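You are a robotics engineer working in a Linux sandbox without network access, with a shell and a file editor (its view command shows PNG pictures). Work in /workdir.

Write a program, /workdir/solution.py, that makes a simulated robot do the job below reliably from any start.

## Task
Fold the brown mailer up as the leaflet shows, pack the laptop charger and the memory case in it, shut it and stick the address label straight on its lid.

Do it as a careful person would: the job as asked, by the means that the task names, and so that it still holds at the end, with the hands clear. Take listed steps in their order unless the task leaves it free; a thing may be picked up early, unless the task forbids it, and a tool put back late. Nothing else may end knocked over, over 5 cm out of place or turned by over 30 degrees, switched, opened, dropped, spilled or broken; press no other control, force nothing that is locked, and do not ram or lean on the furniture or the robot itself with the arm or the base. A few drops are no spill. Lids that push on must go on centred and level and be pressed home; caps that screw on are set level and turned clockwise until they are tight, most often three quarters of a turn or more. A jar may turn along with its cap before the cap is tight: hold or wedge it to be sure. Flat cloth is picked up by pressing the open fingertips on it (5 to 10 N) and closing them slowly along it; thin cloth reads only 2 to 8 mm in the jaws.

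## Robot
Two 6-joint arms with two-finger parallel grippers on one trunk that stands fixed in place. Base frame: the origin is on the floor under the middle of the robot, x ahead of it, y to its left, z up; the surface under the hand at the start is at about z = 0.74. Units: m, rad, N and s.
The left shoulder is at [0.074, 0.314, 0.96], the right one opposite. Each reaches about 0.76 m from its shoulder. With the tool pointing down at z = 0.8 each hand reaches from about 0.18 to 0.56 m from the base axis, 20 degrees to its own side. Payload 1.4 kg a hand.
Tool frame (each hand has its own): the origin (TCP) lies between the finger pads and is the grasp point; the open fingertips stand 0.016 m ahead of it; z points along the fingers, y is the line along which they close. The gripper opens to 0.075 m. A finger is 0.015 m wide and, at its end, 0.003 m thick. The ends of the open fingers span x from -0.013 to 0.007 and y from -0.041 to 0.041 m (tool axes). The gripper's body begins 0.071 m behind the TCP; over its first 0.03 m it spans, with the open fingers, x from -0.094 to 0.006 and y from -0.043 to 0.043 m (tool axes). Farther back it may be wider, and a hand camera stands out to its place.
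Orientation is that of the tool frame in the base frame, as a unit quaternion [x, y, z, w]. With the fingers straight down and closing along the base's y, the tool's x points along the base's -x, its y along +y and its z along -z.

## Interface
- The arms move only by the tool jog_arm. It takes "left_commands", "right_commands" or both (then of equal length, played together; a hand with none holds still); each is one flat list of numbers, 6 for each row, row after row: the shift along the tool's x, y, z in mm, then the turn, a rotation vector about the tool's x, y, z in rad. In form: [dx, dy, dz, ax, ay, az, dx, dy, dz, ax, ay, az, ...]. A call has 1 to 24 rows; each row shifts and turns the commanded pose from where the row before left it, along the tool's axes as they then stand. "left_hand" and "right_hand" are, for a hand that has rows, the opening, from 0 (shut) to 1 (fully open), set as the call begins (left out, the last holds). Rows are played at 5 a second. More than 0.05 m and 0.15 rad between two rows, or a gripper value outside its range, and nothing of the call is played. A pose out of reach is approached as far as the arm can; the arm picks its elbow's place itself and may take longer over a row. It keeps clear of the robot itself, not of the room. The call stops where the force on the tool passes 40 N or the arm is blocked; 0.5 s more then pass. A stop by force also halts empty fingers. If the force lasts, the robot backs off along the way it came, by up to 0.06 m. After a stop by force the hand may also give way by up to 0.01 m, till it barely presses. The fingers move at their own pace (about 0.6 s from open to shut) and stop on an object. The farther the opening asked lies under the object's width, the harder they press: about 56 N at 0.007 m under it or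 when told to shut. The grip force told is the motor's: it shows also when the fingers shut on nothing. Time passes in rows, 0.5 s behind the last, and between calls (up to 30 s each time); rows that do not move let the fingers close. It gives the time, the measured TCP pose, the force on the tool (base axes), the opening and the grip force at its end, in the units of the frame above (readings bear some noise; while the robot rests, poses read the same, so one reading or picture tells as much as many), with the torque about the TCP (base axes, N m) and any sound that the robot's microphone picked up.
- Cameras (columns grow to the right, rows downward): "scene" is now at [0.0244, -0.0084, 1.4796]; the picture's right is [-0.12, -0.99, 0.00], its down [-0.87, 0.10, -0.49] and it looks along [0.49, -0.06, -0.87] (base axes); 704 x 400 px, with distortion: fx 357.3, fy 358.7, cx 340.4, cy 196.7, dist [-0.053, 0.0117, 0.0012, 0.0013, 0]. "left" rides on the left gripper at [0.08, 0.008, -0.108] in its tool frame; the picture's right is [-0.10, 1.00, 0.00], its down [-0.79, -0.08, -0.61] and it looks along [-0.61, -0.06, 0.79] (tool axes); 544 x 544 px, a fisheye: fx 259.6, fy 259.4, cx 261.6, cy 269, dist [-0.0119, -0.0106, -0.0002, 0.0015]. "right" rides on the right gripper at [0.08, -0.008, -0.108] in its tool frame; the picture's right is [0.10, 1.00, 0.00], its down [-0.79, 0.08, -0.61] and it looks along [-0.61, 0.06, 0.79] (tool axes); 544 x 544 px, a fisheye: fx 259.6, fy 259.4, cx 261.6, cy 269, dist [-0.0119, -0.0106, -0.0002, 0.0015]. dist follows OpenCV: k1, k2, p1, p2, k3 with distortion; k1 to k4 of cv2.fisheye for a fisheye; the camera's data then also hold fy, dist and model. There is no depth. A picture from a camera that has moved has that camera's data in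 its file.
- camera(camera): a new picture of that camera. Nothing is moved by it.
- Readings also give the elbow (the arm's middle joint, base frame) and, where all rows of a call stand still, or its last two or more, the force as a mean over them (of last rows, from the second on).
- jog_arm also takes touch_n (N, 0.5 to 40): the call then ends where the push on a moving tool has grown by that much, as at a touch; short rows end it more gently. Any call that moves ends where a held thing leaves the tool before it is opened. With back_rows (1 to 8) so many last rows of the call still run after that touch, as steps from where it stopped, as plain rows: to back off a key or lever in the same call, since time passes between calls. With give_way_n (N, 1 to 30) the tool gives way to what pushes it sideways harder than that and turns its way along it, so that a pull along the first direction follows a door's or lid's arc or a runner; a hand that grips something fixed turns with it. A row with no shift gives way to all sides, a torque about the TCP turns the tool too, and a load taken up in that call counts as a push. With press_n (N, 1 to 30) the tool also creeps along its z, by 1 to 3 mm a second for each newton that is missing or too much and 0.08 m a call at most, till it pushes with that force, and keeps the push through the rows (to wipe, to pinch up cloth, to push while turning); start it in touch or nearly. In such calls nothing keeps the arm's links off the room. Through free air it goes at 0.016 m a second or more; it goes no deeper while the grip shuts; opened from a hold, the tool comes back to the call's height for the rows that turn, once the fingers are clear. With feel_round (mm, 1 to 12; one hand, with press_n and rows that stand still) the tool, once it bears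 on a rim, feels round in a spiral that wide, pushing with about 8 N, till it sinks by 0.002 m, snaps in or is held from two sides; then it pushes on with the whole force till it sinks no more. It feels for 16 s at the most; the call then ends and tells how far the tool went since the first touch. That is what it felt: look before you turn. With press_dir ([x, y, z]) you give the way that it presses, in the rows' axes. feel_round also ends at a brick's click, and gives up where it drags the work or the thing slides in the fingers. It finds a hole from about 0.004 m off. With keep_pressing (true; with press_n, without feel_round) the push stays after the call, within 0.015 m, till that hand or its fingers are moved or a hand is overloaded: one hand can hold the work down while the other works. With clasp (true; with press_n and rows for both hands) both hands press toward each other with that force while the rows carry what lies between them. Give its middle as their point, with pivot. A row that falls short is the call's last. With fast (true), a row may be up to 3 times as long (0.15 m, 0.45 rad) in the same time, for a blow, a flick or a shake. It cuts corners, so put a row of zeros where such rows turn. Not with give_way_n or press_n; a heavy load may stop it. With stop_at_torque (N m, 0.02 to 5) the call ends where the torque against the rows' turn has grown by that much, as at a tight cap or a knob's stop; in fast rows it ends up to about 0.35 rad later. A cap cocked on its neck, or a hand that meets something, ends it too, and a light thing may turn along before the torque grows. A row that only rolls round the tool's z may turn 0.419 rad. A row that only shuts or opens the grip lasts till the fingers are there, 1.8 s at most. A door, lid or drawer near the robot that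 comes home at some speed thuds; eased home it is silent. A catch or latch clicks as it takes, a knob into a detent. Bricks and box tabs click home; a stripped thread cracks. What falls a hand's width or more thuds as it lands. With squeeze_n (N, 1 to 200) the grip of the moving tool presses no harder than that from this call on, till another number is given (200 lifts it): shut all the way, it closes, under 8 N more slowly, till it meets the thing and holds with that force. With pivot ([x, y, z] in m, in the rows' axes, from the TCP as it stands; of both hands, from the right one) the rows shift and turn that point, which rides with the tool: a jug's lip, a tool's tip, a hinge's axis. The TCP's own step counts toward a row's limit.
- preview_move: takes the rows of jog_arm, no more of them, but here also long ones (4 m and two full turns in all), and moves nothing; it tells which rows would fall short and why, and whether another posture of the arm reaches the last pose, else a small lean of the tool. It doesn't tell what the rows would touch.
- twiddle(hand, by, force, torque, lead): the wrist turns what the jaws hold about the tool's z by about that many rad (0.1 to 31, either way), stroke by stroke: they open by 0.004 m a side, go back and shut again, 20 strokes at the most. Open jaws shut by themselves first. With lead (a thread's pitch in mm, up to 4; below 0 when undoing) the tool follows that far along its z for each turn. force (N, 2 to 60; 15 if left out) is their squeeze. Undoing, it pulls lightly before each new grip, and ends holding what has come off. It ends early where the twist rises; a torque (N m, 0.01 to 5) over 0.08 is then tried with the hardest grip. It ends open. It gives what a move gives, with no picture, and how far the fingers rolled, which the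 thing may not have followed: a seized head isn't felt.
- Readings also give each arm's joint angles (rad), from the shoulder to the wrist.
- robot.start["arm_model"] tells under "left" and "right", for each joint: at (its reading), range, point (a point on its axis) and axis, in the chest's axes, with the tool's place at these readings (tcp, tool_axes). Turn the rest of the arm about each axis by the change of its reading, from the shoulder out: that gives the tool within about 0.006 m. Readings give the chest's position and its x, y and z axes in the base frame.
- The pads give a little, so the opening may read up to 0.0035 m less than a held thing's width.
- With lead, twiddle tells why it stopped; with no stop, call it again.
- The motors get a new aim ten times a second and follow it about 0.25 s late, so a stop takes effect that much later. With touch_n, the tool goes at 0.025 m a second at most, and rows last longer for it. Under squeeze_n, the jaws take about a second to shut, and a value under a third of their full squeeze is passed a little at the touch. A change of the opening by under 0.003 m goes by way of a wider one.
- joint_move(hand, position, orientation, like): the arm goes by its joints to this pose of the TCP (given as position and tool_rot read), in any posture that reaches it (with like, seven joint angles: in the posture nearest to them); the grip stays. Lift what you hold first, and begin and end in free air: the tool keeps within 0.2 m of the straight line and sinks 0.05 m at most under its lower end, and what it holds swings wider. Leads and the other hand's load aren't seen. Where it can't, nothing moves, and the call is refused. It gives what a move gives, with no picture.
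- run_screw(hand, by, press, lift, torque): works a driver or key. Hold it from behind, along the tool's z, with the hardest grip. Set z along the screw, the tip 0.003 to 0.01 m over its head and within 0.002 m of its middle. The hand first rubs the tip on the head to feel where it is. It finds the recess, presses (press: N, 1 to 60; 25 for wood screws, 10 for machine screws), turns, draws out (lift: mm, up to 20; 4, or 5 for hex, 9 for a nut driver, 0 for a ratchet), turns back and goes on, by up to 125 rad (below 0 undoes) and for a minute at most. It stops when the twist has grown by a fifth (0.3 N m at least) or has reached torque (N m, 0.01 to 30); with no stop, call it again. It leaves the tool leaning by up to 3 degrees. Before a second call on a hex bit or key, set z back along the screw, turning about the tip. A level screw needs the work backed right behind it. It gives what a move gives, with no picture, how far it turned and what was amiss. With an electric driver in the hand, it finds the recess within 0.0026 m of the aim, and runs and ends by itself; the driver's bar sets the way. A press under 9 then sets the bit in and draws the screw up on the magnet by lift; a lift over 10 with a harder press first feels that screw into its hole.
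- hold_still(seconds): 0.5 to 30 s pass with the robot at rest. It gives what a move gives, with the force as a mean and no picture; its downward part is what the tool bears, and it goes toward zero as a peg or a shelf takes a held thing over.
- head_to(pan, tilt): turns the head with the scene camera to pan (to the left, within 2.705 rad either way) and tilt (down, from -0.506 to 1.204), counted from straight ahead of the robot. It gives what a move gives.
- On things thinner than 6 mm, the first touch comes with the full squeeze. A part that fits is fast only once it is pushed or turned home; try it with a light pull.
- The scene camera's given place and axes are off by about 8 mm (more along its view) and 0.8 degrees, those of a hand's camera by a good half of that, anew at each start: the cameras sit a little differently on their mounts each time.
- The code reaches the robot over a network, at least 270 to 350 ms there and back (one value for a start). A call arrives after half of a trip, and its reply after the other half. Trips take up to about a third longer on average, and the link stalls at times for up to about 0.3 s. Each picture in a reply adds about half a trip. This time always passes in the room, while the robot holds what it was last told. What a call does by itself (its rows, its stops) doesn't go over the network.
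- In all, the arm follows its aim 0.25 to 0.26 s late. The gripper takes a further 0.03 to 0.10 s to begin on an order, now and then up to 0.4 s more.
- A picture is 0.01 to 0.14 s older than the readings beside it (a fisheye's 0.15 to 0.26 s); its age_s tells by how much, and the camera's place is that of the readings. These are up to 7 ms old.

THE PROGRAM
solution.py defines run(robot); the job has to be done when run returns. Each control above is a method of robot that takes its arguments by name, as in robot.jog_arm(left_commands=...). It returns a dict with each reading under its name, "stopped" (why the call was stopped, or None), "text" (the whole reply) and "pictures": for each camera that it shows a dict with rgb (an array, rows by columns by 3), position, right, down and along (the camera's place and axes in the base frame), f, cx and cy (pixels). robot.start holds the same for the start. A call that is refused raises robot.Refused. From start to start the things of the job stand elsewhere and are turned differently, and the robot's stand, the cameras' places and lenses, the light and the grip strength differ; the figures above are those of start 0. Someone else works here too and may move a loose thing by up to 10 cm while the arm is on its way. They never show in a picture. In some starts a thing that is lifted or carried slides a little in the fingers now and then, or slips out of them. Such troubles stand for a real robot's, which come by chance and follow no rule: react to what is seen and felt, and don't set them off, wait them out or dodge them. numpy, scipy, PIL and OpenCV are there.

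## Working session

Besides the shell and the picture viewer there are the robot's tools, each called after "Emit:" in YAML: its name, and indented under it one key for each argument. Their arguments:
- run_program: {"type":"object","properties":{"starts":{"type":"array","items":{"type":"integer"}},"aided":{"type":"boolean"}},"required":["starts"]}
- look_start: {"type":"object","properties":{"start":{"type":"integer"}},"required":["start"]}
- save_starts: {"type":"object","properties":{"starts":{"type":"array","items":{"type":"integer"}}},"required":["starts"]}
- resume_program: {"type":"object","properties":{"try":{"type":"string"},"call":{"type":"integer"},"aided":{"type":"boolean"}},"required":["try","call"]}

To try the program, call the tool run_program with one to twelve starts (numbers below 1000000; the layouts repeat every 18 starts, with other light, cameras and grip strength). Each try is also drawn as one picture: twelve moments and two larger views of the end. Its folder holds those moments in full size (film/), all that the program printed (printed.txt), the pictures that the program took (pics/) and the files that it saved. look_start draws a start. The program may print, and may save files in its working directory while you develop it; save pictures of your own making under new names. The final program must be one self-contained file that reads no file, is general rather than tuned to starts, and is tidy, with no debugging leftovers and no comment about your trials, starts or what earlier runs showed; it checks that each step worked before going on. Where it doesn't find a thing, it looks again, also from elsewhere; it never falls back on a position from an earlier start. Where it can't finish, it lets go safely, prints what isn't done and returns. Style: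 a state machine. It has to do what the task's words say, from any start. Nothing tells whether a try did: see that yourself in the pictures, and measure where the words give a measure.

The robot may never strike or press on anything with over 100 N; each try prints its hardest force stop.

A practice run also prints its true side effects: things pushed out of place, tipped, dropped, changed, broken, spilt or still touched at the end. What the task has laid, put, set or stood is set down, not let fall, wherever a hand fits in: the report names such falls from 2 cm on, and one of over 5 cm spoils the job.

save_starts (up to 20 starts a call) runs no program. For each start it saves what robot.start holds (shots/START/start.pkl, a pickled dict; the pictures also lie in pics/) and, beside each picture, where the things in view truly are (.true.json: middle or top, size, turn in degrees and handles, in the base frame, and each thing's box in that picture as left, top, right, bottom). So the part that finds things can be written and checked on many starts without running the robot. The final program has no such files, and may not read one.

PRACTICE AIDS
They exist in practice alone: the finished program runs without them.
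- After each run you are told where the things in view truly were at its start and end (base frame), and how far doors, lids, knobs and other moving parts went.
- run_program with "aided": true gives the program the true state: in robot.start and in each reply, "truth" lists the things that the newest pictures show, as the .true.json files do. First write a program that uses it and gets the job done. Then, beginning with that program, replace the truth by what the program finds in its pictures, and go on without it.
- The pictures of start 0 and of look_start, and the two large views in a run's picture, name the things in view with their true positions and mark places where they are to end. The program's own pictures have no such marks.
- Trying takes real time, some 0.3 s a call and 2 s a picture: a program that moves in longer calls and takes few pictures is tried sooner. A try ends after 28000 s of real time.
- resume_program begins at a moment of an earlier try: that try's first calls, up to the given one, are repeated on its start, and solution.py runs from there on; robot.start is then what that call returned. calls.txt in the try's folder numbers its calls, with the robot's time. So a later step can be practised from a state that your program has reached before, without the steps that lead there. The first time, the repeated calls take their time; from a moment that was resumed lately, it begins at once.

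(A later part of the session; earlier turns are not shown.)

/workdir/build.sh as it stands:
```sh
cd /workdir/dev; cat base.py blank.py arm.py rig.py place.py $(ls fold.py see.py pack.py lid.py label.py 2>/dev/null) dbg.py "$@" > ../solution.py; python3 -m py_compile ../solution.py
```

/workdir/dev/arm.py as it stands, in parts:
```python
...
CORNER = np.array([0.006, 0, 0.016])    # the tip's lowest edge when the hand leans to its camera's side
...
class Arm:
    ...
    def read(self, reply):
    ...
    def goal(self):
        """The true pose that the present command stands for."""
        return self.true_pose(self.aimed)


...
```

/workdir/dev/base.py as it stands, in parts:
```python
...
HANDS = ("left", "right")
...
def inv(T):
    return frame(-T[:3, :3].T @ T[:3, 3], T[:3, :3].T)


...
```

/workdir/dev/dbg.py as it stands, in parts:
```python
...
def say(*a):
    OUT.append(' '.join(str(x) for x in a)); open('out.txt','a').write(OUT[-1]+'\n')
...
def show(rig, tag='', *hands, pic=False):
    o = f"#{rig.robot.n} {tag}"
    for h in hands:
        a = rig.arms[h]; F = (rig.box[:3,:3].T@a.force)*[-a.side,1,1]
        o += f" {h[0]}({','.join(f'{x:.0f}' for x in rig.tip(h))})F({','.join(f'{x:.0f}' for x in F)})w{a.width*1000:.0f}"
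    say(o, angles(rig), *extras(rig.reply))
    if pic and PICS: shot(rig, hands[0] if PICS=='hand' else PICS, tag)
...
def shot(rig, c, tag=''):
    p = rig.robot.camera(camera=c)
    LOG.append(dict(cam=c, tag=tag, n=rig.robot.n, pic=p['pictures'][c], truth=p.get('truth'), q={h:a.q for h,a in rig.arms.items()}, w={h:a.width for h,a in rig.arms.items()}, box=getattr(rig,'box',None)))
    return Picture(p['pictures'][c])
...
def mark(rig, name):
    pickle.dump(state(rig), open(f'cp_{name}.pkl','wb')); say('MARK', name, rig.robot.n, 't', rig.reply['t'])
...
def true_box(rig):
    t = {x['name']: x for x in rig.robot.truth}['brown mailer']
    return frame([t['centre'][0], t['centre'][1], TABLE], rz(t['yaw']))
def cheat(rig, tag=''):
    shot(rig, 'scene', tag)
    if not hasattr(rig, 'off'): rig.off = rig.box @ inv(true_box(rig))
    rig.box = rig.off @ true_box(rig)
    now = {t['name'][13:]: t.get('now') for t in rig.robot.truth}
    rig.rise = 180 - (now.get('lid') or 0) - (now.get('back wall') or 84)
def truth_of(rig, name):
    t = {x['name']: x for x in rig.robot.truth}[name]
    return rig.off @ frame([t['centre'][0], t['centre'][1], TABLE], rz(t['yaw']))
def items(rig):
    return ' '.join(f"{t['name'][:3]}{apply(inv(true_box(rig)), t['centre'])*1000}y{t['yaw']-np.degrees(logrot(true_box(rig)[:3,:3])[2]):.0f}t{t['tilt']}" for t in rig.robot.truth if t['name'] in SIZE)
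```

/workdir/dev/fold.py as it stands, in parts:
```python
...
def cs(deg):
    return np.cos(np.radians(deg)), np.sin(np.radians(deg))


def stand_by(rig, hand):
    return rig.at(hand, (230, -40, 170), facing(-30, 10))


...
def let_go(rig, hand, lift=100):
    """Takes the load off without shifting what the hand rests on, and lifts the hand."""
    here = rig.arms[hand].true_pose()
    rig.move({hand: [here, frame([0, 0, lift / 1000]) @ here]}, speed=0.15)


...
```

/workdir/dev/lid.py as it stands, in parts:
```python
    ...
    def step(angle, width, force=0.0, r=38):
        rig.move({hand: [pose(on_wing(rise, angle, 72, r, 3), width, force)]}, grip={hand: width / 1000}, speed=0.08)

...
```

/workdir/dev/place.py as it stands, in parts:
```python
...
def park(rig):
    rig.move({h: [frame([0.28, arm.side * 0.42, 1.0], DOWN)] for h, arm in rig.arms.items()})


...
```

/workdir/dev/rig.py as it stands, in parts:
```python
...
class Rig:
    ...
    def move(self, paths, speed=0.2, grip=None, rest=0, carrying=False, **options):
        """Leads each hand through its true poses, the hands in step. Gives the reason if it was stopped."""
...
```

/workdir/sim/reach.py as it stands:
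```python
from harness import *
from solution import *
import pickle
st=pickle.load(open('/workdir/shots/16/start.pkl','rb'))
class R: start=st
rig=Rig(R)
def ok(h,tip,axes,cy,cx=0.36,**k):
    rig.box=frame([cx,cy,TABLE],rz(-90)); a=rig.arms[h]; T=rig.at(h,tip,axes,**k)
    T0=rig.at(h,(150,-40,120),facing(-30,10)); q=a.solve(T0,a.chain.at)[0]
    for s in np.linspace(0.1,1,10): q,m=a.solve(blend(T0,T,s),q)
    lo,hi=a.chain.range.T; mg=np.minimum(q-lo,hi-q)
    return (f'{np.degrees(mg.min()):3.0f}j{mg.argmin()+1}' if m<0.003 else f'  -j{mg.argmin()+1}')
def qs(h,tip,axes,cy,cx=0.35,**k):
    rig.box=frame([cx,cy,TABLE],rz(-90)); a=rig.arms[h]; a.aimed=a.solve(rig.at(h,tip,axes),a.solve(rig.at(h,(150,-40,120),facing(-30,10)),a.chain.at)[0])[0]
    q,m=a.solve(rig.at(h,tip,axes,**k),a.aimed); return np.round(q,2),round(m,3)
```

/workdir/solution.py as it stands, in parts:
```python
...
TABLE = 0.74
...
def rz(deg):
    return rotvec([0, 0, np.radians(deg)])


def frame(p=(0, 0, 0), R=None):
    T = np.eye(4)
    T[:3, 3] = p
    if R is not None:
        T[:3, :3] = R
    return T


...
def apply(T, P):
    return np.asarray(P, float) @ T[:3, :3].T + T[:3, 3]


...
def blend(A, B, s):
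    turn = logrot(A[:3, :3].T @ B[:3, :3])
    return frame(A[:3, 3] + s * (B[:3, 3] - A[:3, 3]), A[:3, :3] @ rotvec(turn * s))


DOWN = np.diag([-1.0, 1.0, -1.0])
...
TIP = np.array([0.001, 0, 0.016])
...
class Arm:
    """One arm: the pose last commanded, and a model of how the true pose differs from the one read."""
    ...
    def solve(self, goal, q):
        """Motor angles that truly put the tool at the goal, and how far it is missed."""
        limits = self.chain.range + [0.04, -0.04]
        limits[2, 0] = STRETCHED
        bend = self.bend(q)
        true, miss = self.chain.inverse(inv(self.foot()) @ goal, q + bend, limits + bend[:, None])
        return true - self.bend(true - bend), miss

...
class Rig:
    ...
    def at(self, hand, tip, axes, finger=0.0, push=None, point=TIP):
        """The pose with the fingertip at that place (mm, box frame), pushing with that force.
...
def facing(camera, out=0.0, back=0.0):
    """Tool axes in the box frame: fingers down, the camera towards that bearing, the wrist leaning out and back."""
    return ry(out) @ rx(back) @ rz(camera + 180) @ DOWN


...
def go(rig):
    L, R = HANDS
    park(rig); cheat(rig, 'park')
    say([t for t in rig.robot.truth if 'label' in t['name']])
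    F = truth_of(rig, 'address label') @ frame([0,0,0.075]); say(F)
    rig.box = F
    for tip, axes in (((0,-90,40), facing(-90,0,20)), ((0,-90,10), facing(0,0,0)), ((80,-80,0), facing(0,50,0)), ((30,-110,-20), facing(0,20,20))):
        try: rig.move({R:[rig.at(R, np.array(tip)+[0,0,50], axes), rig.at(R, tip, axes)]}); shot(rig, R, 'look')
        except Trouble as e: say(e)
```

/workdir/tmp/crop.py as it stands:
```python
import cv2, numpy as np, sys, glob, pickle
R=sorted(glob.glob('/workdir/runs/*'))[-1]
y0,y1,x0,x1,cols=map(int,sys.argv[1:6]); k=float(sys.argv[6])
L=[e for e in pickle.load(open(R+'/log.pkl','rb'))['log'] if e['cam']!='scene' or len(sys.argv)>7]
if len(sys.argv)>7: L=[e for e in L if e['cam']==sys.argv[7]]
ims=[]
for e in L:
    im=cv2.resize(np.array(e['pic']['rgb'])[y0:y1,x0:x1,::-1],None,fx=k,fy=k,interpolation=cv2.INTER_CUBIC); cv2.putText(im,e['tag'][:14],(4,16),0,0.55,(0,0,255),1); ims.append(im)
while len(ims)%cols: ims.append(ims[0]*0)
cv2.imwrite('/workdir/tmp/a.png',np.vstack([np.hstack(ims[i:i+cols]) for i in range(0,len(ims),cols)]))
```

View /workdir/tmp/a.png

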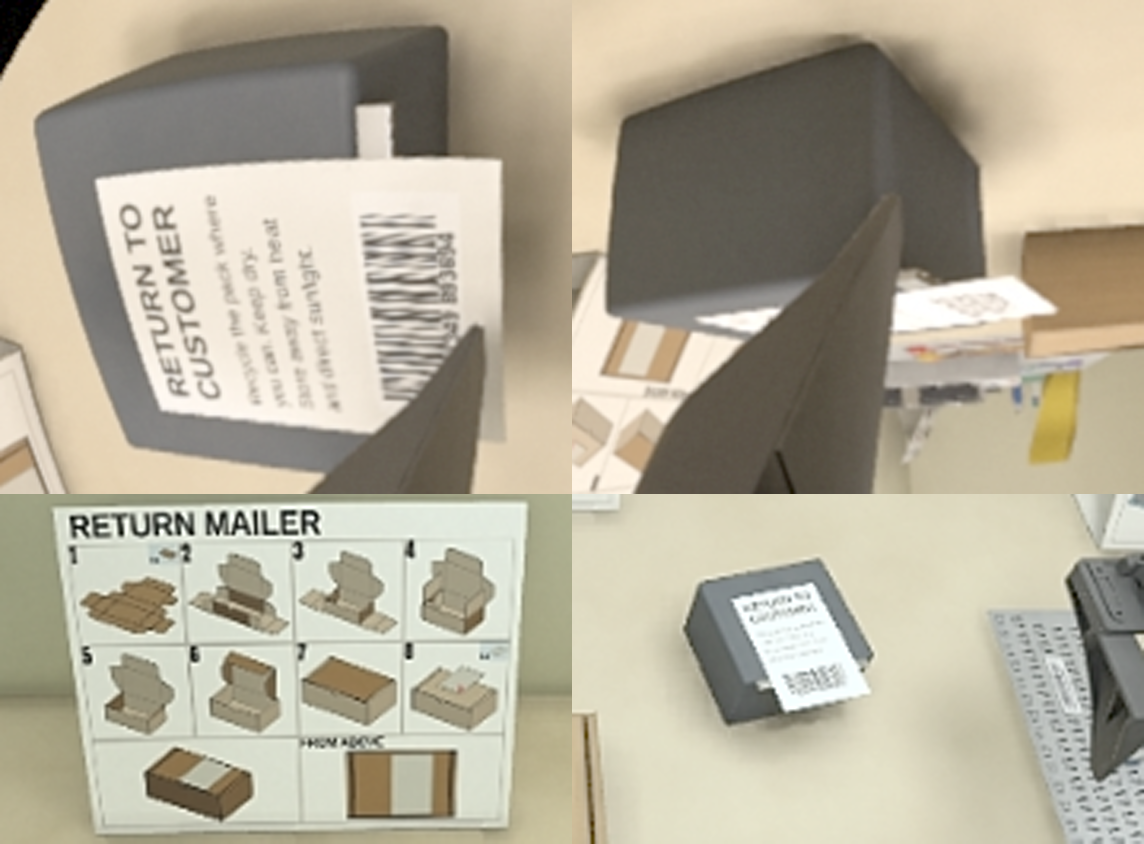

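```bash
cd /workdir; cat sim/g1.py | head -20; cat > sim/g2.py <<'E'
import sys; sys.path.insert(0,'/workdir')
from solution import *
import pickle, json, glob
LAB=[(578,-356,-89),(531,-383,-54),(473,-351,-107),(456,-393,-114),(382,-420,-112),(527,-374,-65),(458,-285,-122),(322,-479,-105),(533,-454,-59),(417,-379,-112),(524,-251,-73),(528,-433,-108),(413,-418,-85),(536,-323,-64),(453,-389,-107),(425,-426,-72),(476,-287,-76),(496,-390,-64)]
st=pickle.load(open('/workdir/shots/16/start.pkl','rb')); arm=Arm(st,'right')
HULL=np.array([(x,y,z) for x,y,z in [(-97,43,-71),(-97,-43,-71),(6,43,-71),(6,-43,-71),(104,20,-142),(104,-20,-142),(104,20,-104),(104,-20,-104),(-44,33,-145),(-44,-33,-145),(-44,33,-200),(-44,-33,-200),(-44,33,-260),(-44,-33,-260)]])/1000
def ok(T):
    q=arm.chain.at.copy(); S=frame([0.35,-0.3,0.95],DOWN)
    for s in (0,.25,.5,.75,1): q,m=arm.solve(blend(S,T,s),q)
    P=apply(T,HULL)
    if m>0.002: return '.'
    if ((P[:,0]<0.175)&(P[:,2]<0.905)&(abs(P[:,1])<0.42)).any(): return 'p'
    return '#' if np.abs(q[:,None]-arm.chain.range).min()>0.1 else '+'
def pose(F,d,p,cam): return F@frame([0,-0.047,0.075],rz(d)@facing(cam,0,90-p))@frame(-TIP)
D=(-45,-30,-15,0,15,30,45,60)
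if __name__=='__main__':
  for cam in (0,180):
    print('cam',cam,D)
    for i,(x,y,w) in enumerate(LAB):
        F=frame([x/1000,y/1000,TABLE],rz(w))
        print(f'{i:2d}',*[''.join(ok(pose(F,d,p,cam)) for d in D) for p in (15,30,45,60)])
    for x,y,w in [(355,0,-90),(400,0,-90),(450,0,-90),(355,0,-60),(400,0,-60),(400,0,-45),(400,-70,-60),(400,50,-60),(430,-70,-60)]:
        F=frame([x/1000,y/1000,TABLE-0.01],rz(w))@frame([0.02,0,0])
        print(*[''.join(ok(pose(F,d,p,cam)) for d in D) for p in (15,30,45,60)],x,y,w)
E
cd /tmp/dry && python /workdir/sim/g2.py
```

```text
from reach import *
import json
for n in range(18):
    st=pickle.load(open(f'/workdir/shots/{n}/start.pkl','rb'))
    class R: start=st
    a=Rig(R).arms['left']
    T={}
    import glob
    for f in glob.glob(f'/workdir/shots/{n}/**/*.true.json',recursive=True):
        j=json.load(open(f)); j=j['things'] if isinstance(j,dict) and 'things' in j else j
        for t in j: T[t['name']]=t
    o=f'{n:2d}'
    for name in ('laptop charger','memory case'):
        if name not in T: o+=' | -'; continue
        t=T[name]; c=t.get('centre') or t.get('middle'); best=None
        for cost,p,r,fl in sorted((abs(p)/12+abs(r)/4,p,r,fl) for p in (0,-10,10,-20,20,-30,30,-40,40) for r in (0,-6,6,-12,12,-18,18) for fl in (0,180)):
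            G=frame([c[0],c[1],TABLE+0.005],rz(t['yaw']+fl)@ry(p)@rx(r)@DOWN)@frame(-TIP)
            q=a.chain.at.copy(); T0=a.true_pose(q)
            for s in (0.25,0.5,0.75,1): q,m=a.solve(blend(T0,G,s),q)
            if m<0.001 and q[2]>0.85 and np.minimum(q-a.chain.range[:,0],a.chain.range[:,1]-q).min()>0.1: best=(p,r,fl,round(q[2],2)); break
cam 0 (-45, -30, -15, 0, 15, 30, 45, 60)
 0 ##+++#.. #####... #####... #####...
 1 ..#..... ##+..... ##...... ##......
 2 ##+..... ######+. ######.. ######..
 3 ##+..... ######+. ######.. ######..
 4 #p...... #pp..... ####++.. #####+..
 5 +..#.... ###..... ###..... ###.....
 6 .###p... ######## ######## ########
 7 ........ p....... #+...... ####....
 8 ++#..... ##...... ##...... ##......
 9 ##+..... ###+.... ######.. ######..
10 #+...+.. #####... ####+... ####+...
11 ###..++. ######.. #####+.. #####+..
12 ........ #+.p.... ###+.... ###+....
13 +..++... ###+.... ###+.... ###.....
14 ##....+. ######.. ######.. ######..
15 ........ #+p..... ##+..... ##+.....
16 #....+.. #####... ####+... ####+...
17 ...+.... ###..... ##+..... ##+.....
.pppp... pppppppp ppppppp# ######## 355 0 -90
.pppp... +ppppp## ######## ######## 400 0 -90
.#pppp.. +####### ######## ######## 450 0 -90
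ppp..... ppppp#+. ######+. ######+. 355 0 -60
ppp...+. #ppp##+. ######.. ######.. 400 0 -60
pp...+.. #p###... #####... #####... 400 0 -45
pp...... #ppp##.. #####+.. #####+.. 400 -70 -60
pppp..++ #ppp###. ######+. ######+. 400 50 -60
pp...... #####+.. #####+.. #####... 430 -70 -60
cam 180 (-45, -30, -15, 0, 15, 30, 45, 60)
 0 #+++#### +####### .####### .#######
 1 +####... ######.. ######.. ######+.
 2 .+....## ..###### ..+##### ..+#####
 3 ......## ..###### ..+##### ..+#####
 4 .....ppp ....+#pp ..++#### ..######
 5 .+####.. #######. #######. ########
 6 ...p...+ ....#### ....#### ....####
 7 ....pp#+ ...ppp## ..+##p## ########
 8 +####... #####... ######.. ######..
 9 ......## ....p### ..+##### ..+#####
10 +..+#### +####### .####### .#######
11 ++..+### .+###### ..###### ..######
12 ...+###. .p###### ######## ########
13 ..+###+. #######. #######+ ########
14 .....+## ..###### ..###### ..######
15 ..+###.. #######. ######## ########
16 ....#### +####### .####### .#######
17 ..####.. ######+. #######. ########
........ ....pppp .....ppp .....### 355 0 -90
...p.... ....pp## ....+### ....+### 400 0 -90
...p...# ....#### ....#### ....#### 450 0 -90
......## ..pppp## ..+ppp## ..+##### 355 0 -60
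.p...+## ..###### ..###### ..###### 400 0 -60
p...+### .####### .####### .####### 400 0 -45
.....+## .p###### ..###### ..###### 400 -70 -60
.pp..+## ..###### ..+##### ..+##### 400 50 -60
p....### .####### .+###### .+###### 430 -70 -60
```

```bash
cd /workdir; cat > dev/label.py <<'E'


# ---------------------------------------------------------------- the label
LABEL = (76, 114)
PINCH = 11      # so much of the label's end is between the fingers


def push_box(rig, goal):
    """Two fingertips on the front wall slide the shut box to the goal."""
    start = rig.box

    def poses(box, y, z):
        rig.box = box
        return {h: rig.at(h, (78, y, z), facing(0, 30)) for h in HANDS}

    def go(steps, **options):
        rig.move({h: [step[h] for step in steps] for h in HANDS}, **options)

    go([poses(start, -88, 110), poses(start, -88, 30)], grip=dict.fromkeys(HANDS, 0))
    go([poses(blend(start, goal, s), -71, 30) for s in np.linspace(0, 1, 4)], speed=0.06)
    go([poses(goal, -88, 30), poses(goal, -88, 110), {h: stand_by(rig, h) for h in HANDS}])


def by_end(base, y, z, camera, pitch):
    """The pose with the fingertips at that place on a frame's y axis, pointing along it and down by the pitch."""
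    return base @ frame([0, y / 1000, z / 1000], facing(camera, 0, 90 - pitch)) @ frame(-TIP)


def take_label(rig, label, camera, pitch=42):
    hand, grasp = "right", PINCH - LABEL[1] / 2
    rig.move({hand: [by_end(label, grasp - 25, 60, camera, pitch)]}, grip={hand: 0.03})
    rig.move({hand: [by_end(label, grasp - 25, 2, camera, pitch)]}, speed=0.1)
    rig.move({hand: [by_end(label, grasp, 2, camera, pitch)]}, speed=0.05)
    show(rig, 'at label', hand, pic=True)
    rig.move({hand: [by_end(label, grasp, 2, camera, pitch)]}, grip={hand: 0}, rest=3)
    show(rig, 'pinched', hand, pic=True)
    for u in (30, 60, 90, 130):
        rig.move({hand: [by_end(label, grasp + 0.3 * u, 2 + 0.71 * u, camera, pitch)]}, speed=0.04, carrying=True)
        show(rig, f'peel {u}', hand, pic=True)
        say([t for t in rig.robot.truth if 'label' in t['name']])
E
cat > dev/exp8.py <<'E'
RESUME = '/workdir/runs/051_start16/cp_clear.pkl'; PICS='hand'
def lab(rig): say(*[f"{t['name']} {np.array(t['centre'])*1000} {np.array(t['size'])*1000} y{t['yaw']} t{t['tilt']} {np.array(t['foot_top_z'])*1000}" for t in rig.robot.truth if 'label' in t['name']])
def go(rig):
    L, R = HANDS
    push_box(rig, frame([0.415,-0.012,TABLE],rz(-75)))
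    park(rig); cheat(rig, 'park'); show(rig); mark(rig, 'pushed')
    F = truth_of(rig, 'address label') @ frame([0,0,0.075])
    take_label(rig, F, 0); mark(rig, 'taken')
    P = rig.box @ frame([0.02,0,0])
    rig.move({R: [by_end(P, -30, 190, 0, 42)], L: [rig.at(L, (150,0,110), facing(0,40))]}, carrying=True)
    for p in (42, 30):
        rig.move({R: [by_end(P, -30, 190, 0, p)]}, carrying=True, rest=5)
        shot(rig, L, 'side'); lab(rig); shot(rig, R, 'own'); shot(rig, 'scene', 'top')
HIDE = [a+b for a in 'lr' for b in ('fe','be','o','t','i')]
E
sed -i "s/        say(\[t for t in rig.robot.truth if 'label' in t\['name'\]\])/        say(lab(rig))/" dev/label.py
./build.sh exp8.py
```

```text
(no output)
```

Emit:
resume_program:
  try: "051_start16"
  call: 346
  aided: true

```text
start 16: the program ran to its end; ended at 723 s after 5 calls; force stops 0; side effects: none; picture: runs/053_start16/film.png
truly, at the start (base frame, m): brown mailer middle [0.334, -0.023, 0.741], turned -93.0 degrees; laptop charger middle [0.292, 0.352, 0.751], turned -82.0 degrees; brown mailer inside top [0.338, -0.023, 0.743], turned -93.0 degrees; memory case middle [0.493, 0.331, 0.748], turned -21.0 degrees; address label middle [0.476, -0.287, 0.815], turned -76.0 degrees; new keyboard middle [0.41, -0.565, 0.751], turned 0.0 degrees; retaining cap middle [0.431, -0.696, 0.767], turned -90.0 degrees; brown mailer left inner wall middle [0.345, 0.176, 0.741], turned to 0.0 degrees (shut 90.0, open 0.0); brown mailer left front ear middle [0.249, 0.104, 0.741], turned to -0.0 degrees (shut 90.0, open 0.0); brown mailer left wall top middle [0.343, 0.142, 0.741], turned to 0.0 degrees (shut 90.0, open 0.0); brown mailer left outer wall middle [0.341, 0.107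, 0.741], turned to 0.0 degrees (shut 90.0, open 0.0); label feeder middle [0.501, -0.281, 0.777], turned -76.0 degrees; steel bracket middle [0.475, -0.707, 0.765], turned -90.0 degrees; retaining cap middle [0.519, -0.696, 0.767], turned -90.0 degrees; brown mailer right inner wall middle [0.323, -0.222, 0.741], turned to 0.0 degrees (shut 90.0, open 0.0); brown mailer left back ear middle [0.432, 0.094, 0.741], turned to 0.0 degrees (shut 90.0, open 0.0)
truly, at the end (base frame, m): address label middle [0.476, -0.287, 0.815], turned -76.0 degrees; red plug middle [0.269, 0.515, 0.745], turned -90.0 degrees; red lead middle [0.42, 0.515, 0.743]; new keyboard middle [0.41, -0.565, 0.751], turned 0.0 degrees; yellow plug middle [0.268, 0.625, 0.746], turned -90.0 degrees; label feeder middle [0.501, -0.281, 0.777], turned -76.0 degrees; yellow lead middle [0.42, 0.625, 0.743]; orange plug middle [0.27, 0.68, 0.744], turned -90.0 degrees; retaining cap middle [0.431, -0.696, 0.767], turned -90.0 degrees; orange lead middle [0.42, 0.678, 0.743]; brown mailer right front ear middle [0.398, -0.107, 0.774], turned to 89.5 degrees (shut 90.0, open 0.0); brown mailer right wall top middle [0.433, -0.098, 0.805], turned to 80.4 degrees (shut 90.0, open 0.0); brown mailer left wall top middle [0.386, 0.086, 0.805], turned to 82.7 degrees (shut 90.0, open 0.0); red plug middle [0.571, 0.515, 0.745], turned -90.0 degrees; brown mailer right outer wall middle [0.434, -0.101, 0.773], turned to 89.6 degrees (shut 90.0, open 0.0); brown mailer left outer wall middle [0.385, 0.089, 0.773], turned to 89.6 degrees (shut 90.0, open 0.0)
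truly, parts that move: brown mailer left inner wall turns from 90 (shut) to 0 (open) degrees: 0 at the start, 0 to 96.6 on the way, 96.6 at the end; brown mailer left front ear turns from 90 (shut) to 0 (open) degrees: -0 at the start, -0 to 89.5 on the way, 89.5 at the end; brown mailer left wall top turns from 90 (shut) to 0 (open) degrees: 0 at the start, 0 to 82.7 on the way, 82.7 at the end; brown mailer left outer wall turns from 90 (shut) to 0 (open) degrees: 0 at the start, 0 to 89.6 on the way, 89.6 at the end; brown mailer right inner wall turns from 90 (shut) to 0 (open) degrees: 0 at the start, 0 to 98.8 on the way, 98.8 at the end; brown mailer left back ear turns from 90 (shut) to 0 (open) degrees: 0 at the start, 0 to 0 on the way, 0 at the end; brown mailer right wall top turns from 90 (shut) to 0 (open) degrees: 80.4 at the start, 80.4 to 80.4 on the way, 80.4 at the end; brown mailer right front ear turns from 90 (shut) to 0 (open) degrees: 89.5 at the start, 89.5 to 89.5 on the way, 89.5 at the end
```

```bash
cd /workdir; cat $(ls -d runs/* | tail -1)/out.txt | grep -v None; python tmp/crop.py 100 420 110 430 4 1.0
```

```text
Traceback (most recent call last):
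  File "solution.py", line 1161, in run
    try: go(rig)
         ~~^^^^^
  File "solution.py", line 1183, in go
    park(rig); cheat(rig, 'park'); show(rig); mark(rig, 'pushed')
               ~~~~~^^^^^^^^^^^^^
  File "solution.py", line 1170, in cheat
    rig.box = rig.off @ true_box(rig)
                        ~~~~~~~~^^^^^
  File "solution.py", line 1165, in true_box
    t = {x['name']: x for x in rig.robot.truth}['brown mailer']
        ~~~~~~~~~~~~~~~~~~~~~~~~~~~~~~~~~~~~~~~^^^^^^^^^^^^^^^^
KeyError: 'brown mailer'

Traceback (most recent call last):
  File "/workdir/tmp/crop.py", line 10, in <module>
    cv2.imwrite('/workdir/tmp/a.png',np.vstack([np.hstack(ims[i:i+cols]) for i in range(0,len(ims),cols)]))
                                     ~~~~~~~~~^^^^^^^^^^^^^^^^^^^^^^^^^^^^^^^^^^^^^^^^^^^^^^^^^^^^^^^^^^^^
    return _nx.concatenate(arrs, 0, dtype=dtype, casting=casting)
           ~~~~~~~~~~~~~~~^^^^^^^^^^^^^^^^^^^^^^^^^^^^^^^^^^^^^^^
ValueError: need at least one array to concatenate
```

View /workdir/tmp/a.png

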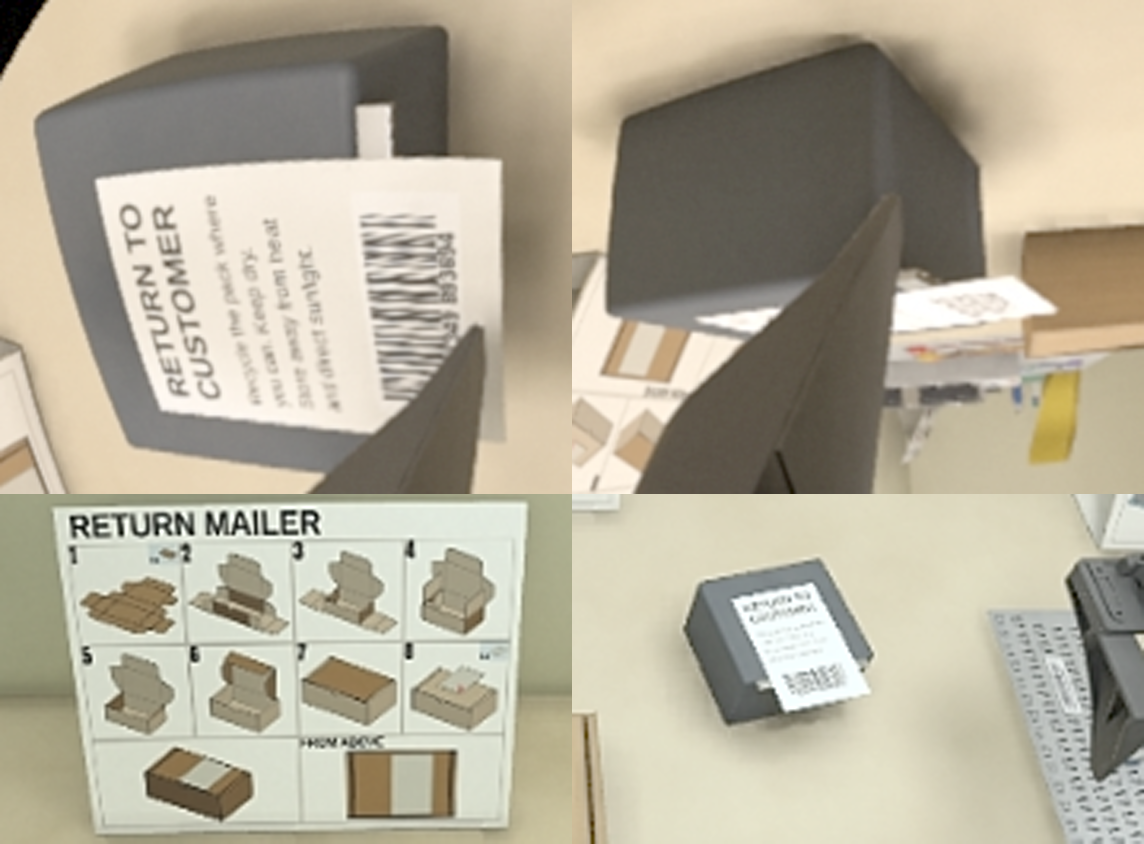

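```bash
cd /workdir; python - <<'E'
s=open('dev/dbg.py').read()
s=s.replace('''    t = {x['name']: x for x in rig.robot.truth}['brown mailer']
''','''    T = {x['name']: x for x in rig.robot.truth}
    if 'brown mailer' not in T:
        l, r = (np.array(T[f'brown mailer {s} outer wall']['centre']) for s in HANDS)
        return frame([*((l + r) / 2)[:2], TABLE], rz(np.degrees(np.arctan2(*(r - l)[1::-1]))))
    t = T['brown mailer']
''')
open('dev/dbg.py','w').write(s)
E
./build.sh exp8.py
```

```text
(no output)
```

Emit:
resume_program:
  try: "051_start16"
  call: 346
  aided: true

```text
start 16: the program ran to its end; ended at 752 s after 28 calls; force stops 0; side effects: return label is still touched; picture: runs/054_start16/film.png
truly, at the start (base frame, m): brown mailer middle [0.334, -0.023, 0.741], turned -93.0 degrees; laptop charger middle [0.292, 0.352, 0.751], turned -82.0 degrees; brown mailer inside top [0.338, -0.023, 0.743], turned -93.0 degrees; memory case middle [0.493, 0.331, 0.748], turned -21.0 degrees; address label middle [0.476, -0.287, 0.815], turned -76.0 degrees; new keyboard middle [0.41, -0.565, 0.751], turned 0.0 degrees; retaining cap middle [0.431, -0.696, 0.767], turned -90.0 degrees; brown mailer left inner wall middle [0.345, 0.176, 0.741], turned to 0.0 degrees (shut 90.0, open 0.0); brown mailer left front ear middle [0.249, 0.104, 0.741], turned to -0.0 degrees (shut 90.0, open 0.0); brown mailer left wall top middle [0.343, 0.142, 0.741], turned to 0.0 degrees (shut 90.0, open 0.0); brown mailer left outer wall middle [0.341, 0.107, 0.741], turned to 0.0 degrees (shut 90.0, open 0.0); label feeder middle [0.501, -0.281, 0.777], turned -76.0 degrees; steel bracket middle [0.475, -0.707, 0.765], turned -90.0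 degrees; retaining cap middle [0.519, -0.696, 0.767], turned -90.0 degrees; brown mailer right inner wall middle [0.323, -0.222, 0.741], turned to 0.0 degrees (shut 90.0, open 0.0); brown mailer left back ear middle [0.432, 0.094, 0.741], turned to 0.0 degrees (shut 90.0, open 0.0)
truly, at the end (base frame, m): brown mailer middle [0.41, -0.006, 0.741], turned -75.0 degrees; address label middle [0.424, -0.022, 0.897], turned -75.0 degrees; brown mailer left wall top middle [0.386, 0.086, 0.805], turned to 82.7 degrees (shut 90.0, open 0.0); brown mailer left outer wall middle [0.385, 0.089, 0.773], turned to 89.6 degrees (shut 90.0, open 0.0); brown mailer left inner wall middle [0.387, 0.082, 0.774], turned to 96.6 degrees (shut 90.0, open 0.0); brown mailer left front ear middle [0.35, 0.077, 0.774], turned to 89.5 degrees (shut 90.0, open 0.0); brown mailer lid middle [0.41, -0.006, 0.802], turned to 91.0 degrees (shut 90.0, open 0.0); brown mailer right wall top middle [0.434, -0.098, 0.805], turned to 80.4 degrees (shut 90.0, open 0.0); brown mailer front wall middle [0.348, -0.022, 0.773], turned to 84.6 degrees (shut 90.0, open 0.0); brown mailer tuck flap middle [0.353, -0.021, 0.772], turned to 88.4 degrees (shut 90.0, open 0.0); brown mailer right lid wing middle [0.432, -0.089, 0.779], turned to 93.2 degrees (shut 90.0, open 0.0); brown mailer right front ear middle [0.398, -0.108, 0.774], turned to 89.5 degrees (shut 90.0, open 0.0); brown mailer right inner wall middle [0.433, -0.095, 0.775], turned to 98.8 degrees (shut 90.0, open 0.0); brown mailer right outer wall middle [0.435, -0.101, 0.773], turned to 89.6 degrees (shut 90.0, open 0.0); brown mailer back wall middle [0.469, 0.009, 0.773], turned to 91.2 degrees (shut 90.0, open 0.0); label feeder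 middle [0.501, -0.281, 0.777], turned -76.0 degrees
truly, parts that move: brown mailer left inner wall turns from 90 (shut) to 0 (open) degrees: 0 at the start, 0 to 96.6 on the way, 96.6 at the end; brown mailer left front ear turns from 90 (shut) to 0 (open) degrees: -0 at the start, -0 to 89.5 on the way, 89.5 at the end; brown mailer left wall top turns from 90 (shut) to 0 (open) degrees: 0 at the start, 0 to 82.7 on the way, 82.7 at the end; brown mailer left outer wall turns from 90 (shut) to 0 (open) degrees: 0 at the start, 0 to 89.6 on the way, 89.6 at the end; brown mailer right inner wall turns from 90 (shut) to 0 (open) degrees: 0 at the start, 0 to 98.8 on the way, 98.8 at the end; brown mailer left back ear turns from 90 (shut) to 0 (open) degrees: 0 at the start, 0 to 0 on the way, 0 at the end; brown mailer right wall top turns from 90 (shut) to 0 (open) degrees: 80.4 at the start, 80.4 to 80.4 on the way, 80.4 at the end; brown mailer right front ear turns from 90 (shut) to 0 (open) degrees: 89.5 at the start, 89.5 to 89.5 on the way, 89.5 at the end
```

```bash
cd /workdir; cat $(ls -d runs/* | tail -1)/out.txt | grep -v None; python tmp/crop.py 100 420 110 430 4 1.0
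```

```text
#351   |410,-6,-75
MARK pushed 351 t 722.3
#354 at label r(288,-54,76)F(0,-2,2)w30 B=91 F=85 L=91 T=88 |410,-6,-75
#356 pinched r(290,-45,92)F(-0,-5,4)w0 B=91 F=85 L=91 T=88 |410,-6,-75
#358 peel 30 r(288,-45,98)F(-0,-0,-2)w0 B=91 F=85 L=91 T=88 |410,-6,-75
address label [ 486. -284.  829.] [ 76. 114.   0.] y-77.0 t2 [815. 842.] label feeder [ 501. -281.  777.] [120. 118.  75.] y-76.0 t0 [740. 815.]
#360 peel 60 r(286,-37,119)F(-0,0,-2)w0 B=91 F=85 L=91 T=88 |410,-6,-75
address label [ 493. -281.  839.] [ 76. 114.   0.] y-76.0 t24 [815. 863.] label feeder [ 501. -281.  777.] [120. 118.  75.] y-76.0 t0 [740. 815.]
#362 peel 90 r(287,-27,141)F(0,1,-1)w0 B=91 F=85 L=91 T=88 |410,-6,-75
address label [ 497. -280.  850.] [ 76. 114.   0.] y-76.0 t38 [815. 884.] label feeder [ 501. -281.  777.] [120. 118.  75.] y-76.0 t0 [740. 815.]
#364 peel 130 r(288,-17,168)F(0,-1,-1)w0 B=91 F=85 L=91 T=88 |410,-6,-75
address label [ 500. -281.  868.] [ 76. 114.   0.] y-76.0 t53 [824. 912.] label feeder [ 501. -281.  777.] [120. 118.  75.] y-76.0 t0 [740. 815.]
MARK taken 365 t 740.4
address label [417. -24. 888.] [ 76. 114.   0.] y-75.0 t53 [844. 932.] label feeder [ 501. -281.  777.] [120. 118.  75.] y-76.0 t0 [740. 815.]
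address label [424. -22. 897.] [ 76. 114.   0.] y-75.0 t43 [861. 933.] label feeder [ 501. -281.  777.] [120. 118.  75.] y-76.0 t0 [740. 815.]
```

View /workdir/tmp/a.png

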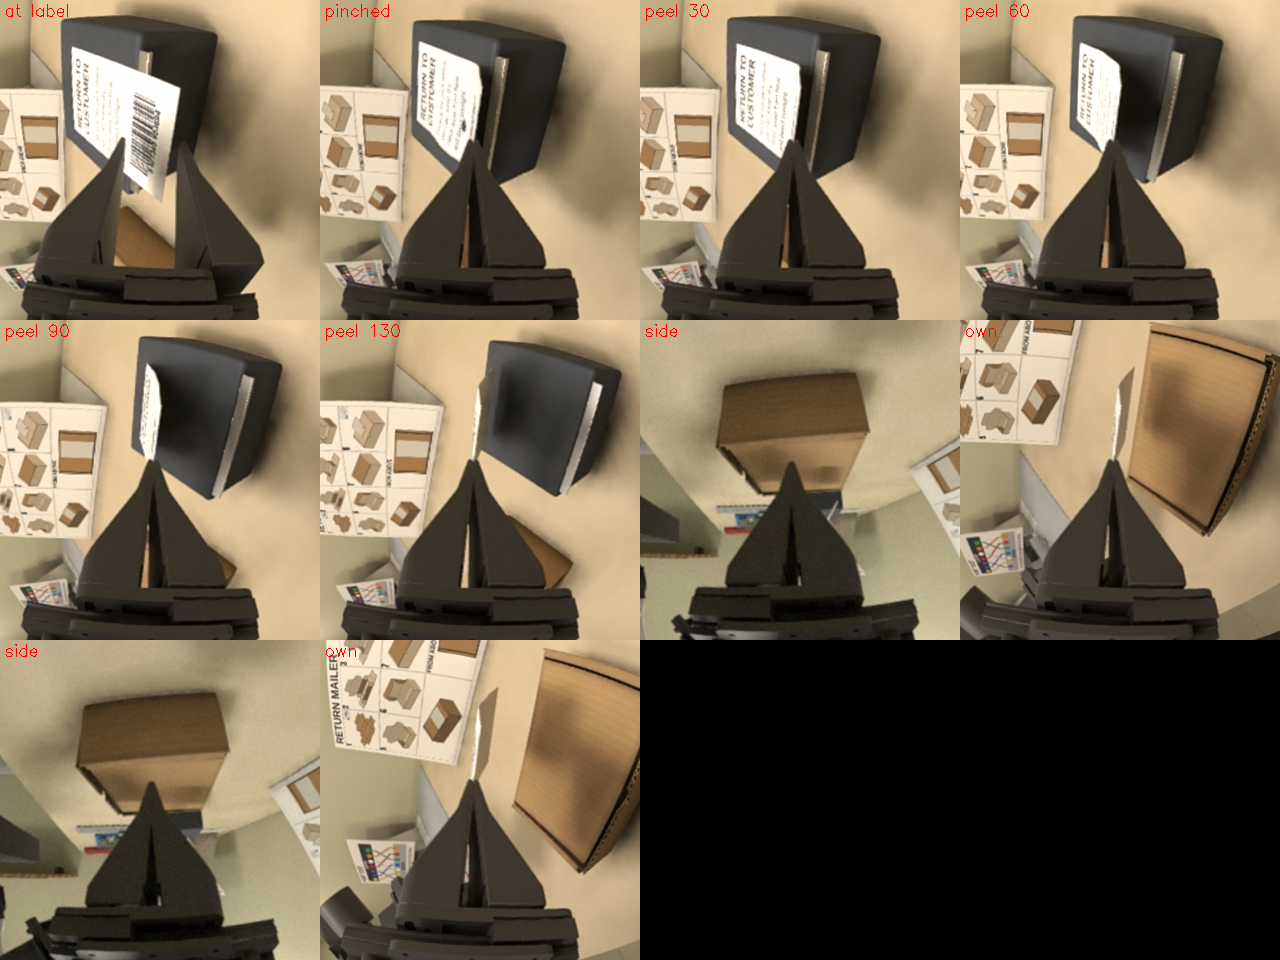

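```bash
cd /workdir; cat >> dev/label.py <<'E'


LID_TOP = 64
SPOT = 18       # the leaflet has the label this far right of the lid's middle


def lay_label(rig, camera, pitch=30, free=108):
    """Sets the far end down at the hinge and swings the held end down onto the lid."""
    hand, lane = "right", rig.box @ frame([SPOT / 1000, 0, 0])

    def pose(slope, lift=0):
        c, n = cs(slope)
        return by_end(lane, 57 - free * c, LID_TOP + free * n + lift, camera, pitch)

    rig.move({hand: [pose(pitch + 12, 30), pose(pitch + 12, 8)]}, carrying=True)
    show(rig, 'above', hand, pic=True); lab(rig)
    rig.move({hand: [pose(pitch + 12, -3)]}, speed=0.03, carrying=True)
    show(rig, 'touch', hand, pic=True); lab(rig)
    rig.move({hand: [pose(a, -2) for a in np.linspace(pitch + 12, 4.5, 6)]}, speed=0.05, carrying=True)
    show(rig, 'laid', hand, pic=True); lab(rig)


def free_label(rig, camera, pitch=30):
    """One hand pins the label down while the other opens and peels its finger off the glue."""
    lane = rig.box @ frame([SPOT / 1000, 0, 0])

    def pin(y, z, force=0):
        return rig.at("left", (-SPOT, y, LID_TOP + z), facing(0, 35), push=(0, 0, -force), point=CORNER)

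    rig.move({"left": [pin(30, 40)]}, grip={"left": 0})
    rig.move({"left": [pin(30, 8), pin(30, 0), pin(30, 0, 5)]}, speed=0.06)
    rig.move({"left": [pin(30, 6), pin(-10, 8), pin(-10, 0), pin(-10, 0, 6)]}, speed=0.06)
    show(rig, 'pinned', "left", pic=True); lab(rig)
    rig.move({"right": [by_end(lane, -49, LID_TOP + 10, camera, pitch)]}, grip={"right": 0.008}, rest=2)
    show(rig, 'opened', "right", pic=True); lab(rig)
    rig.move({"right": [by_end(lane, -60, LID_TOP + 12, camera, pitch), by_end(lane, -80, LID_TOP + 16, camera, pitch)]}, speed=0.03)
    show(rig, 'drawn', "right", pic=True); lab(rig)
    rig.move({"right": [by_end(lane, -80, LID_TOP + 60, camera, pitch), stand_by(rig, "right")]})
    let_go(rig, "left", 40)
    rig.move({"left": [stand_by(rig, "left")]})
E
cat > dev/exp8.py <<'E'
RESUME = '/workdir/runs/054_start16/cp_taken.pkl'; PICS='hand'
def lab(rig): say(*[f"  label {apply(inv(true_box(rig)), t['centre'])*1000} y{t['yaw']} t{t['tilt']} {np.array(t['foot_top_z'])*1000-740} { {k:v for k,v in t.items() if k not in ('name','centre','size','yaw','tilt','foot_top_z')} }" for t in rig.robot.truth if 'address' in t['name']])
def go(rig):
    L, R = HANDS
    rig.move({L: [stand_by(rig, L)]}); cheat(rig)
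    lay_label(rig, 0); mark(rig, 'laid'); free_label(rig, 0); cheat(rig); lab(rig); shot(rig, R, 'after'); shot(rig, L, 'after'); mark(rig, 'freed')
HIDE = [a+b for a in 'lr' for b in ('fe','be','o','t','i','w')]
E
./build.sh exp8.py
```

```text
(no output)
```

Emit:
resume_program:
  try: "054_start16"
  call: 365
  aided: true

```text
start 16: the program ran to its end; ended at 775 s after 22 calls; force stops 0; side effects: none; picture: runs/055_start16/film.png
truly, at the start (base frame, m): brown mailer middle [0.334, -0.023, 0.741], turned -93.0 degrees; laptop charger middle [0.292, 0.352, 0.751], turned -82.0 degrees; brown mailer inside top [0.338, -0.023, 0.743], turned -93.0 degrees; memory case middle [0.493, 0.331, 0.748], turned -21.0 degrees; address label middle [0.476, -0.287, 0.815], turned -76.0 degrees; new keyboard middle [0.41, -0.565, 0.751], turned 0.0 degrees; retaining cap middle [0.431, -0.696, 0.767], turned -90.0 degrees; brown mailer left inner wall middle [0.345, 0.176, 0.741], turned to 0.0 degrees (shut 90.0, open 0.0); brown mailer left front ear middle [0.249, 0.104, 0.741], turned to -0.0 degrees (shut 90.0, open 0.0); brown mailer left wall top middle [0.343, 0.142, 0.741], turned to 0.0 degrees (shut 90.0, open 0.0); brown mailer left outer wall middle [0.341, 0.107, 0.741], turned to 0.0 degrees (shut 90.0, open 0.0); label feeder middle [0.501, -0.281, 0.777], turned -76.0 degrees; steel bracket middle [0.475, -0.707, 0.765], turned -90.0 degrees; retaining cap middle [0.519, -0.696, 0.767], turned -90.0 degrees; brown mailer right inner wall middle [0.323, -0.222, 0.741], turned to 0.0 degrees (shut 90.0, open 0.0); brown mailer left back ear middle [0.432, 0.094, 0.741], turned to 0.0 degrees (shut 90.0, open 0.0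)
truly, at the end (base frame, m): brown mailer middle [0.411, -0.006, 0.741], turned -76.0 degrees; address label middle [0.416, -0.024, 0.804], turned -75.0 degrees; label feeder middle [0.501, -0.281, 0.777], turned -76.0 degrees; brown mailer left wall top middle [0.387, 0.086, 0.805], turned to 82.6 degrees (shut 90.0, open 0.0); brown mailer right wall top middle [0.434, -0.098, 0.805], turned to 80.4 degrees (shut 90.0, open 0.0); brown mailer left front ear middle [0.351, 0.077, 0.774], turned to 89.5 degrees (shut 90.0, open 0.0); brown mailer right front ear middle [0.398, -0.107, 0.774], turned to 89.5 degrees (shut 90.0, open 0.0); brown mailer left outer wall middle [0.386, 0.089, 0.773], turned to 89.6 degrees (shut 90.0, open 0.0); brown mailer right outer wall middle [0.435, -0.102, 0.773], turned to 89.6 degrees (shut 90.0, open 0.0); brown mailer left inner wall middle [0.388, 0.082, 0.774], turned to 96.7 degrees (shut 90.0, open 0.0); brown mailer right inner wall middle [0.433, -0.095, 0.775], turned to 98.8 degrees (shut 90.0, open 0.0); brown mailer lid middle [0.411, -0.006, 0.802], turned to 91.1 degrees (shut 90.0, open 0.0); brown mailer front wall middle [0.348, -0.022, 0.773], turned to 84.6 degrees (shut 90.0, open 0.0); brown mailer tuck flap middle [0.354, -0.021, 0.772], turned to 88.4 degrees (shut 90.0, open 0.0); brown mailer back wall middle [0.47, 0.009, 0.773], turned to 91.1 degrees (shut 90.0, open 0.0); red plug middle [0.269, 0.515, 0.745], turned -90.0 degrees
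truly, parts that move: brown mailer left inner wall turns from 90 (shut) to 0 (open) degrees: 0 at the start, 0 to 96.7 on the way, 96.7 at the end; brown mailer left front ear turns from 90 (shut) to 0 (open) degrees: -0 at the start, -0 to 89.5 on the way, 89.5 at the end; brown mailer left wall top turns from 90 (shut) to 0 (open) degrees: 0 at the start, 0 to 82.7 on the way, 82.6 at the end; brown mailer left outer wall turns from 90 (shut) to 0 (open) degrees: 0 at the start, 0 to 89.6 on the way, 89.6 at the end; brown mailer right inner wall turns from 90 (shut) to 0 (open) degrees: 0 at the start, 0 to 98.8 on the way, 98.8 at the end; brown mailer left back ear turns from 90 (shut) to 0 (open) degrees: 0 at the start, 0 to 0 on the way, 0 at the end; brown mailer right wall top turns from 90 (shut) to 0 (open) degrees: 80.4 at the start, 80.4 to 80.4 on the way, 80.4 at the end; brown mailer right front ear turns from 90 (shut) to 0 (open) degrees: 89.5 at the start, 89.5 to 89.5 on the way, 89.5 at the end
```

```bash
cd /workdir; cat $(ls -d runs/* | tail -1)/out.txt | grep -v None; python tmp/crop.py 100 420 110 430 4 1.0
```

```text
#368 above r(17,-25,142)F(-0,0,1)w0 B=91 F=85 L=91 T=88 |410,-6,-75
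  label [ 17.5  15.  109. ] y-75.0 t43 [ 72. 145.] {}
#370 touch r(17,-25,131)F(-1,-0,1)w0 B=91 F=85 L=91 T=88 |410,-6,-75
  label [ 16.8  16.2 100. ] y-75.0 t41 [ 64. 135.] {}
#372 laid r(18,-49,76)F(-0,-1,4)w0 B=91 F=85 L=91 T=88 |410,-6,-76
  label [19.2  2.4 72. ] y-75.0 t2 [63. 80.] {}
MARK laid 373 t 751.9
#376 pinned l(-19,-8,67)F(-0,2,8)w0 B=91 F=85 L=91 T=88 |410,-6,-76
  label [19.2  2.4 72. ] y-75.0 t2 [63. 80.] {}
#378 opened r(19,-49,74)F(0,-0,-2)w8 B=91 F=85 L=91 T=88 |411,-6,-76
  label [18.7  0.5 69. ] y-75.0 t2 [63. 75.] {}
#380 drawn r(19,-81,79)F(-3,2,-4)w8 B=91 F=85 L=91 T=88 |411,-6,-76
  label [18.7  0.5 65. ] y-75.0 t2 [63. 66.] {}
  label [18.7  0.5 64. ] y-75.0 t2 [62. 66.] {}
MARK freed 387 t 773.0
```

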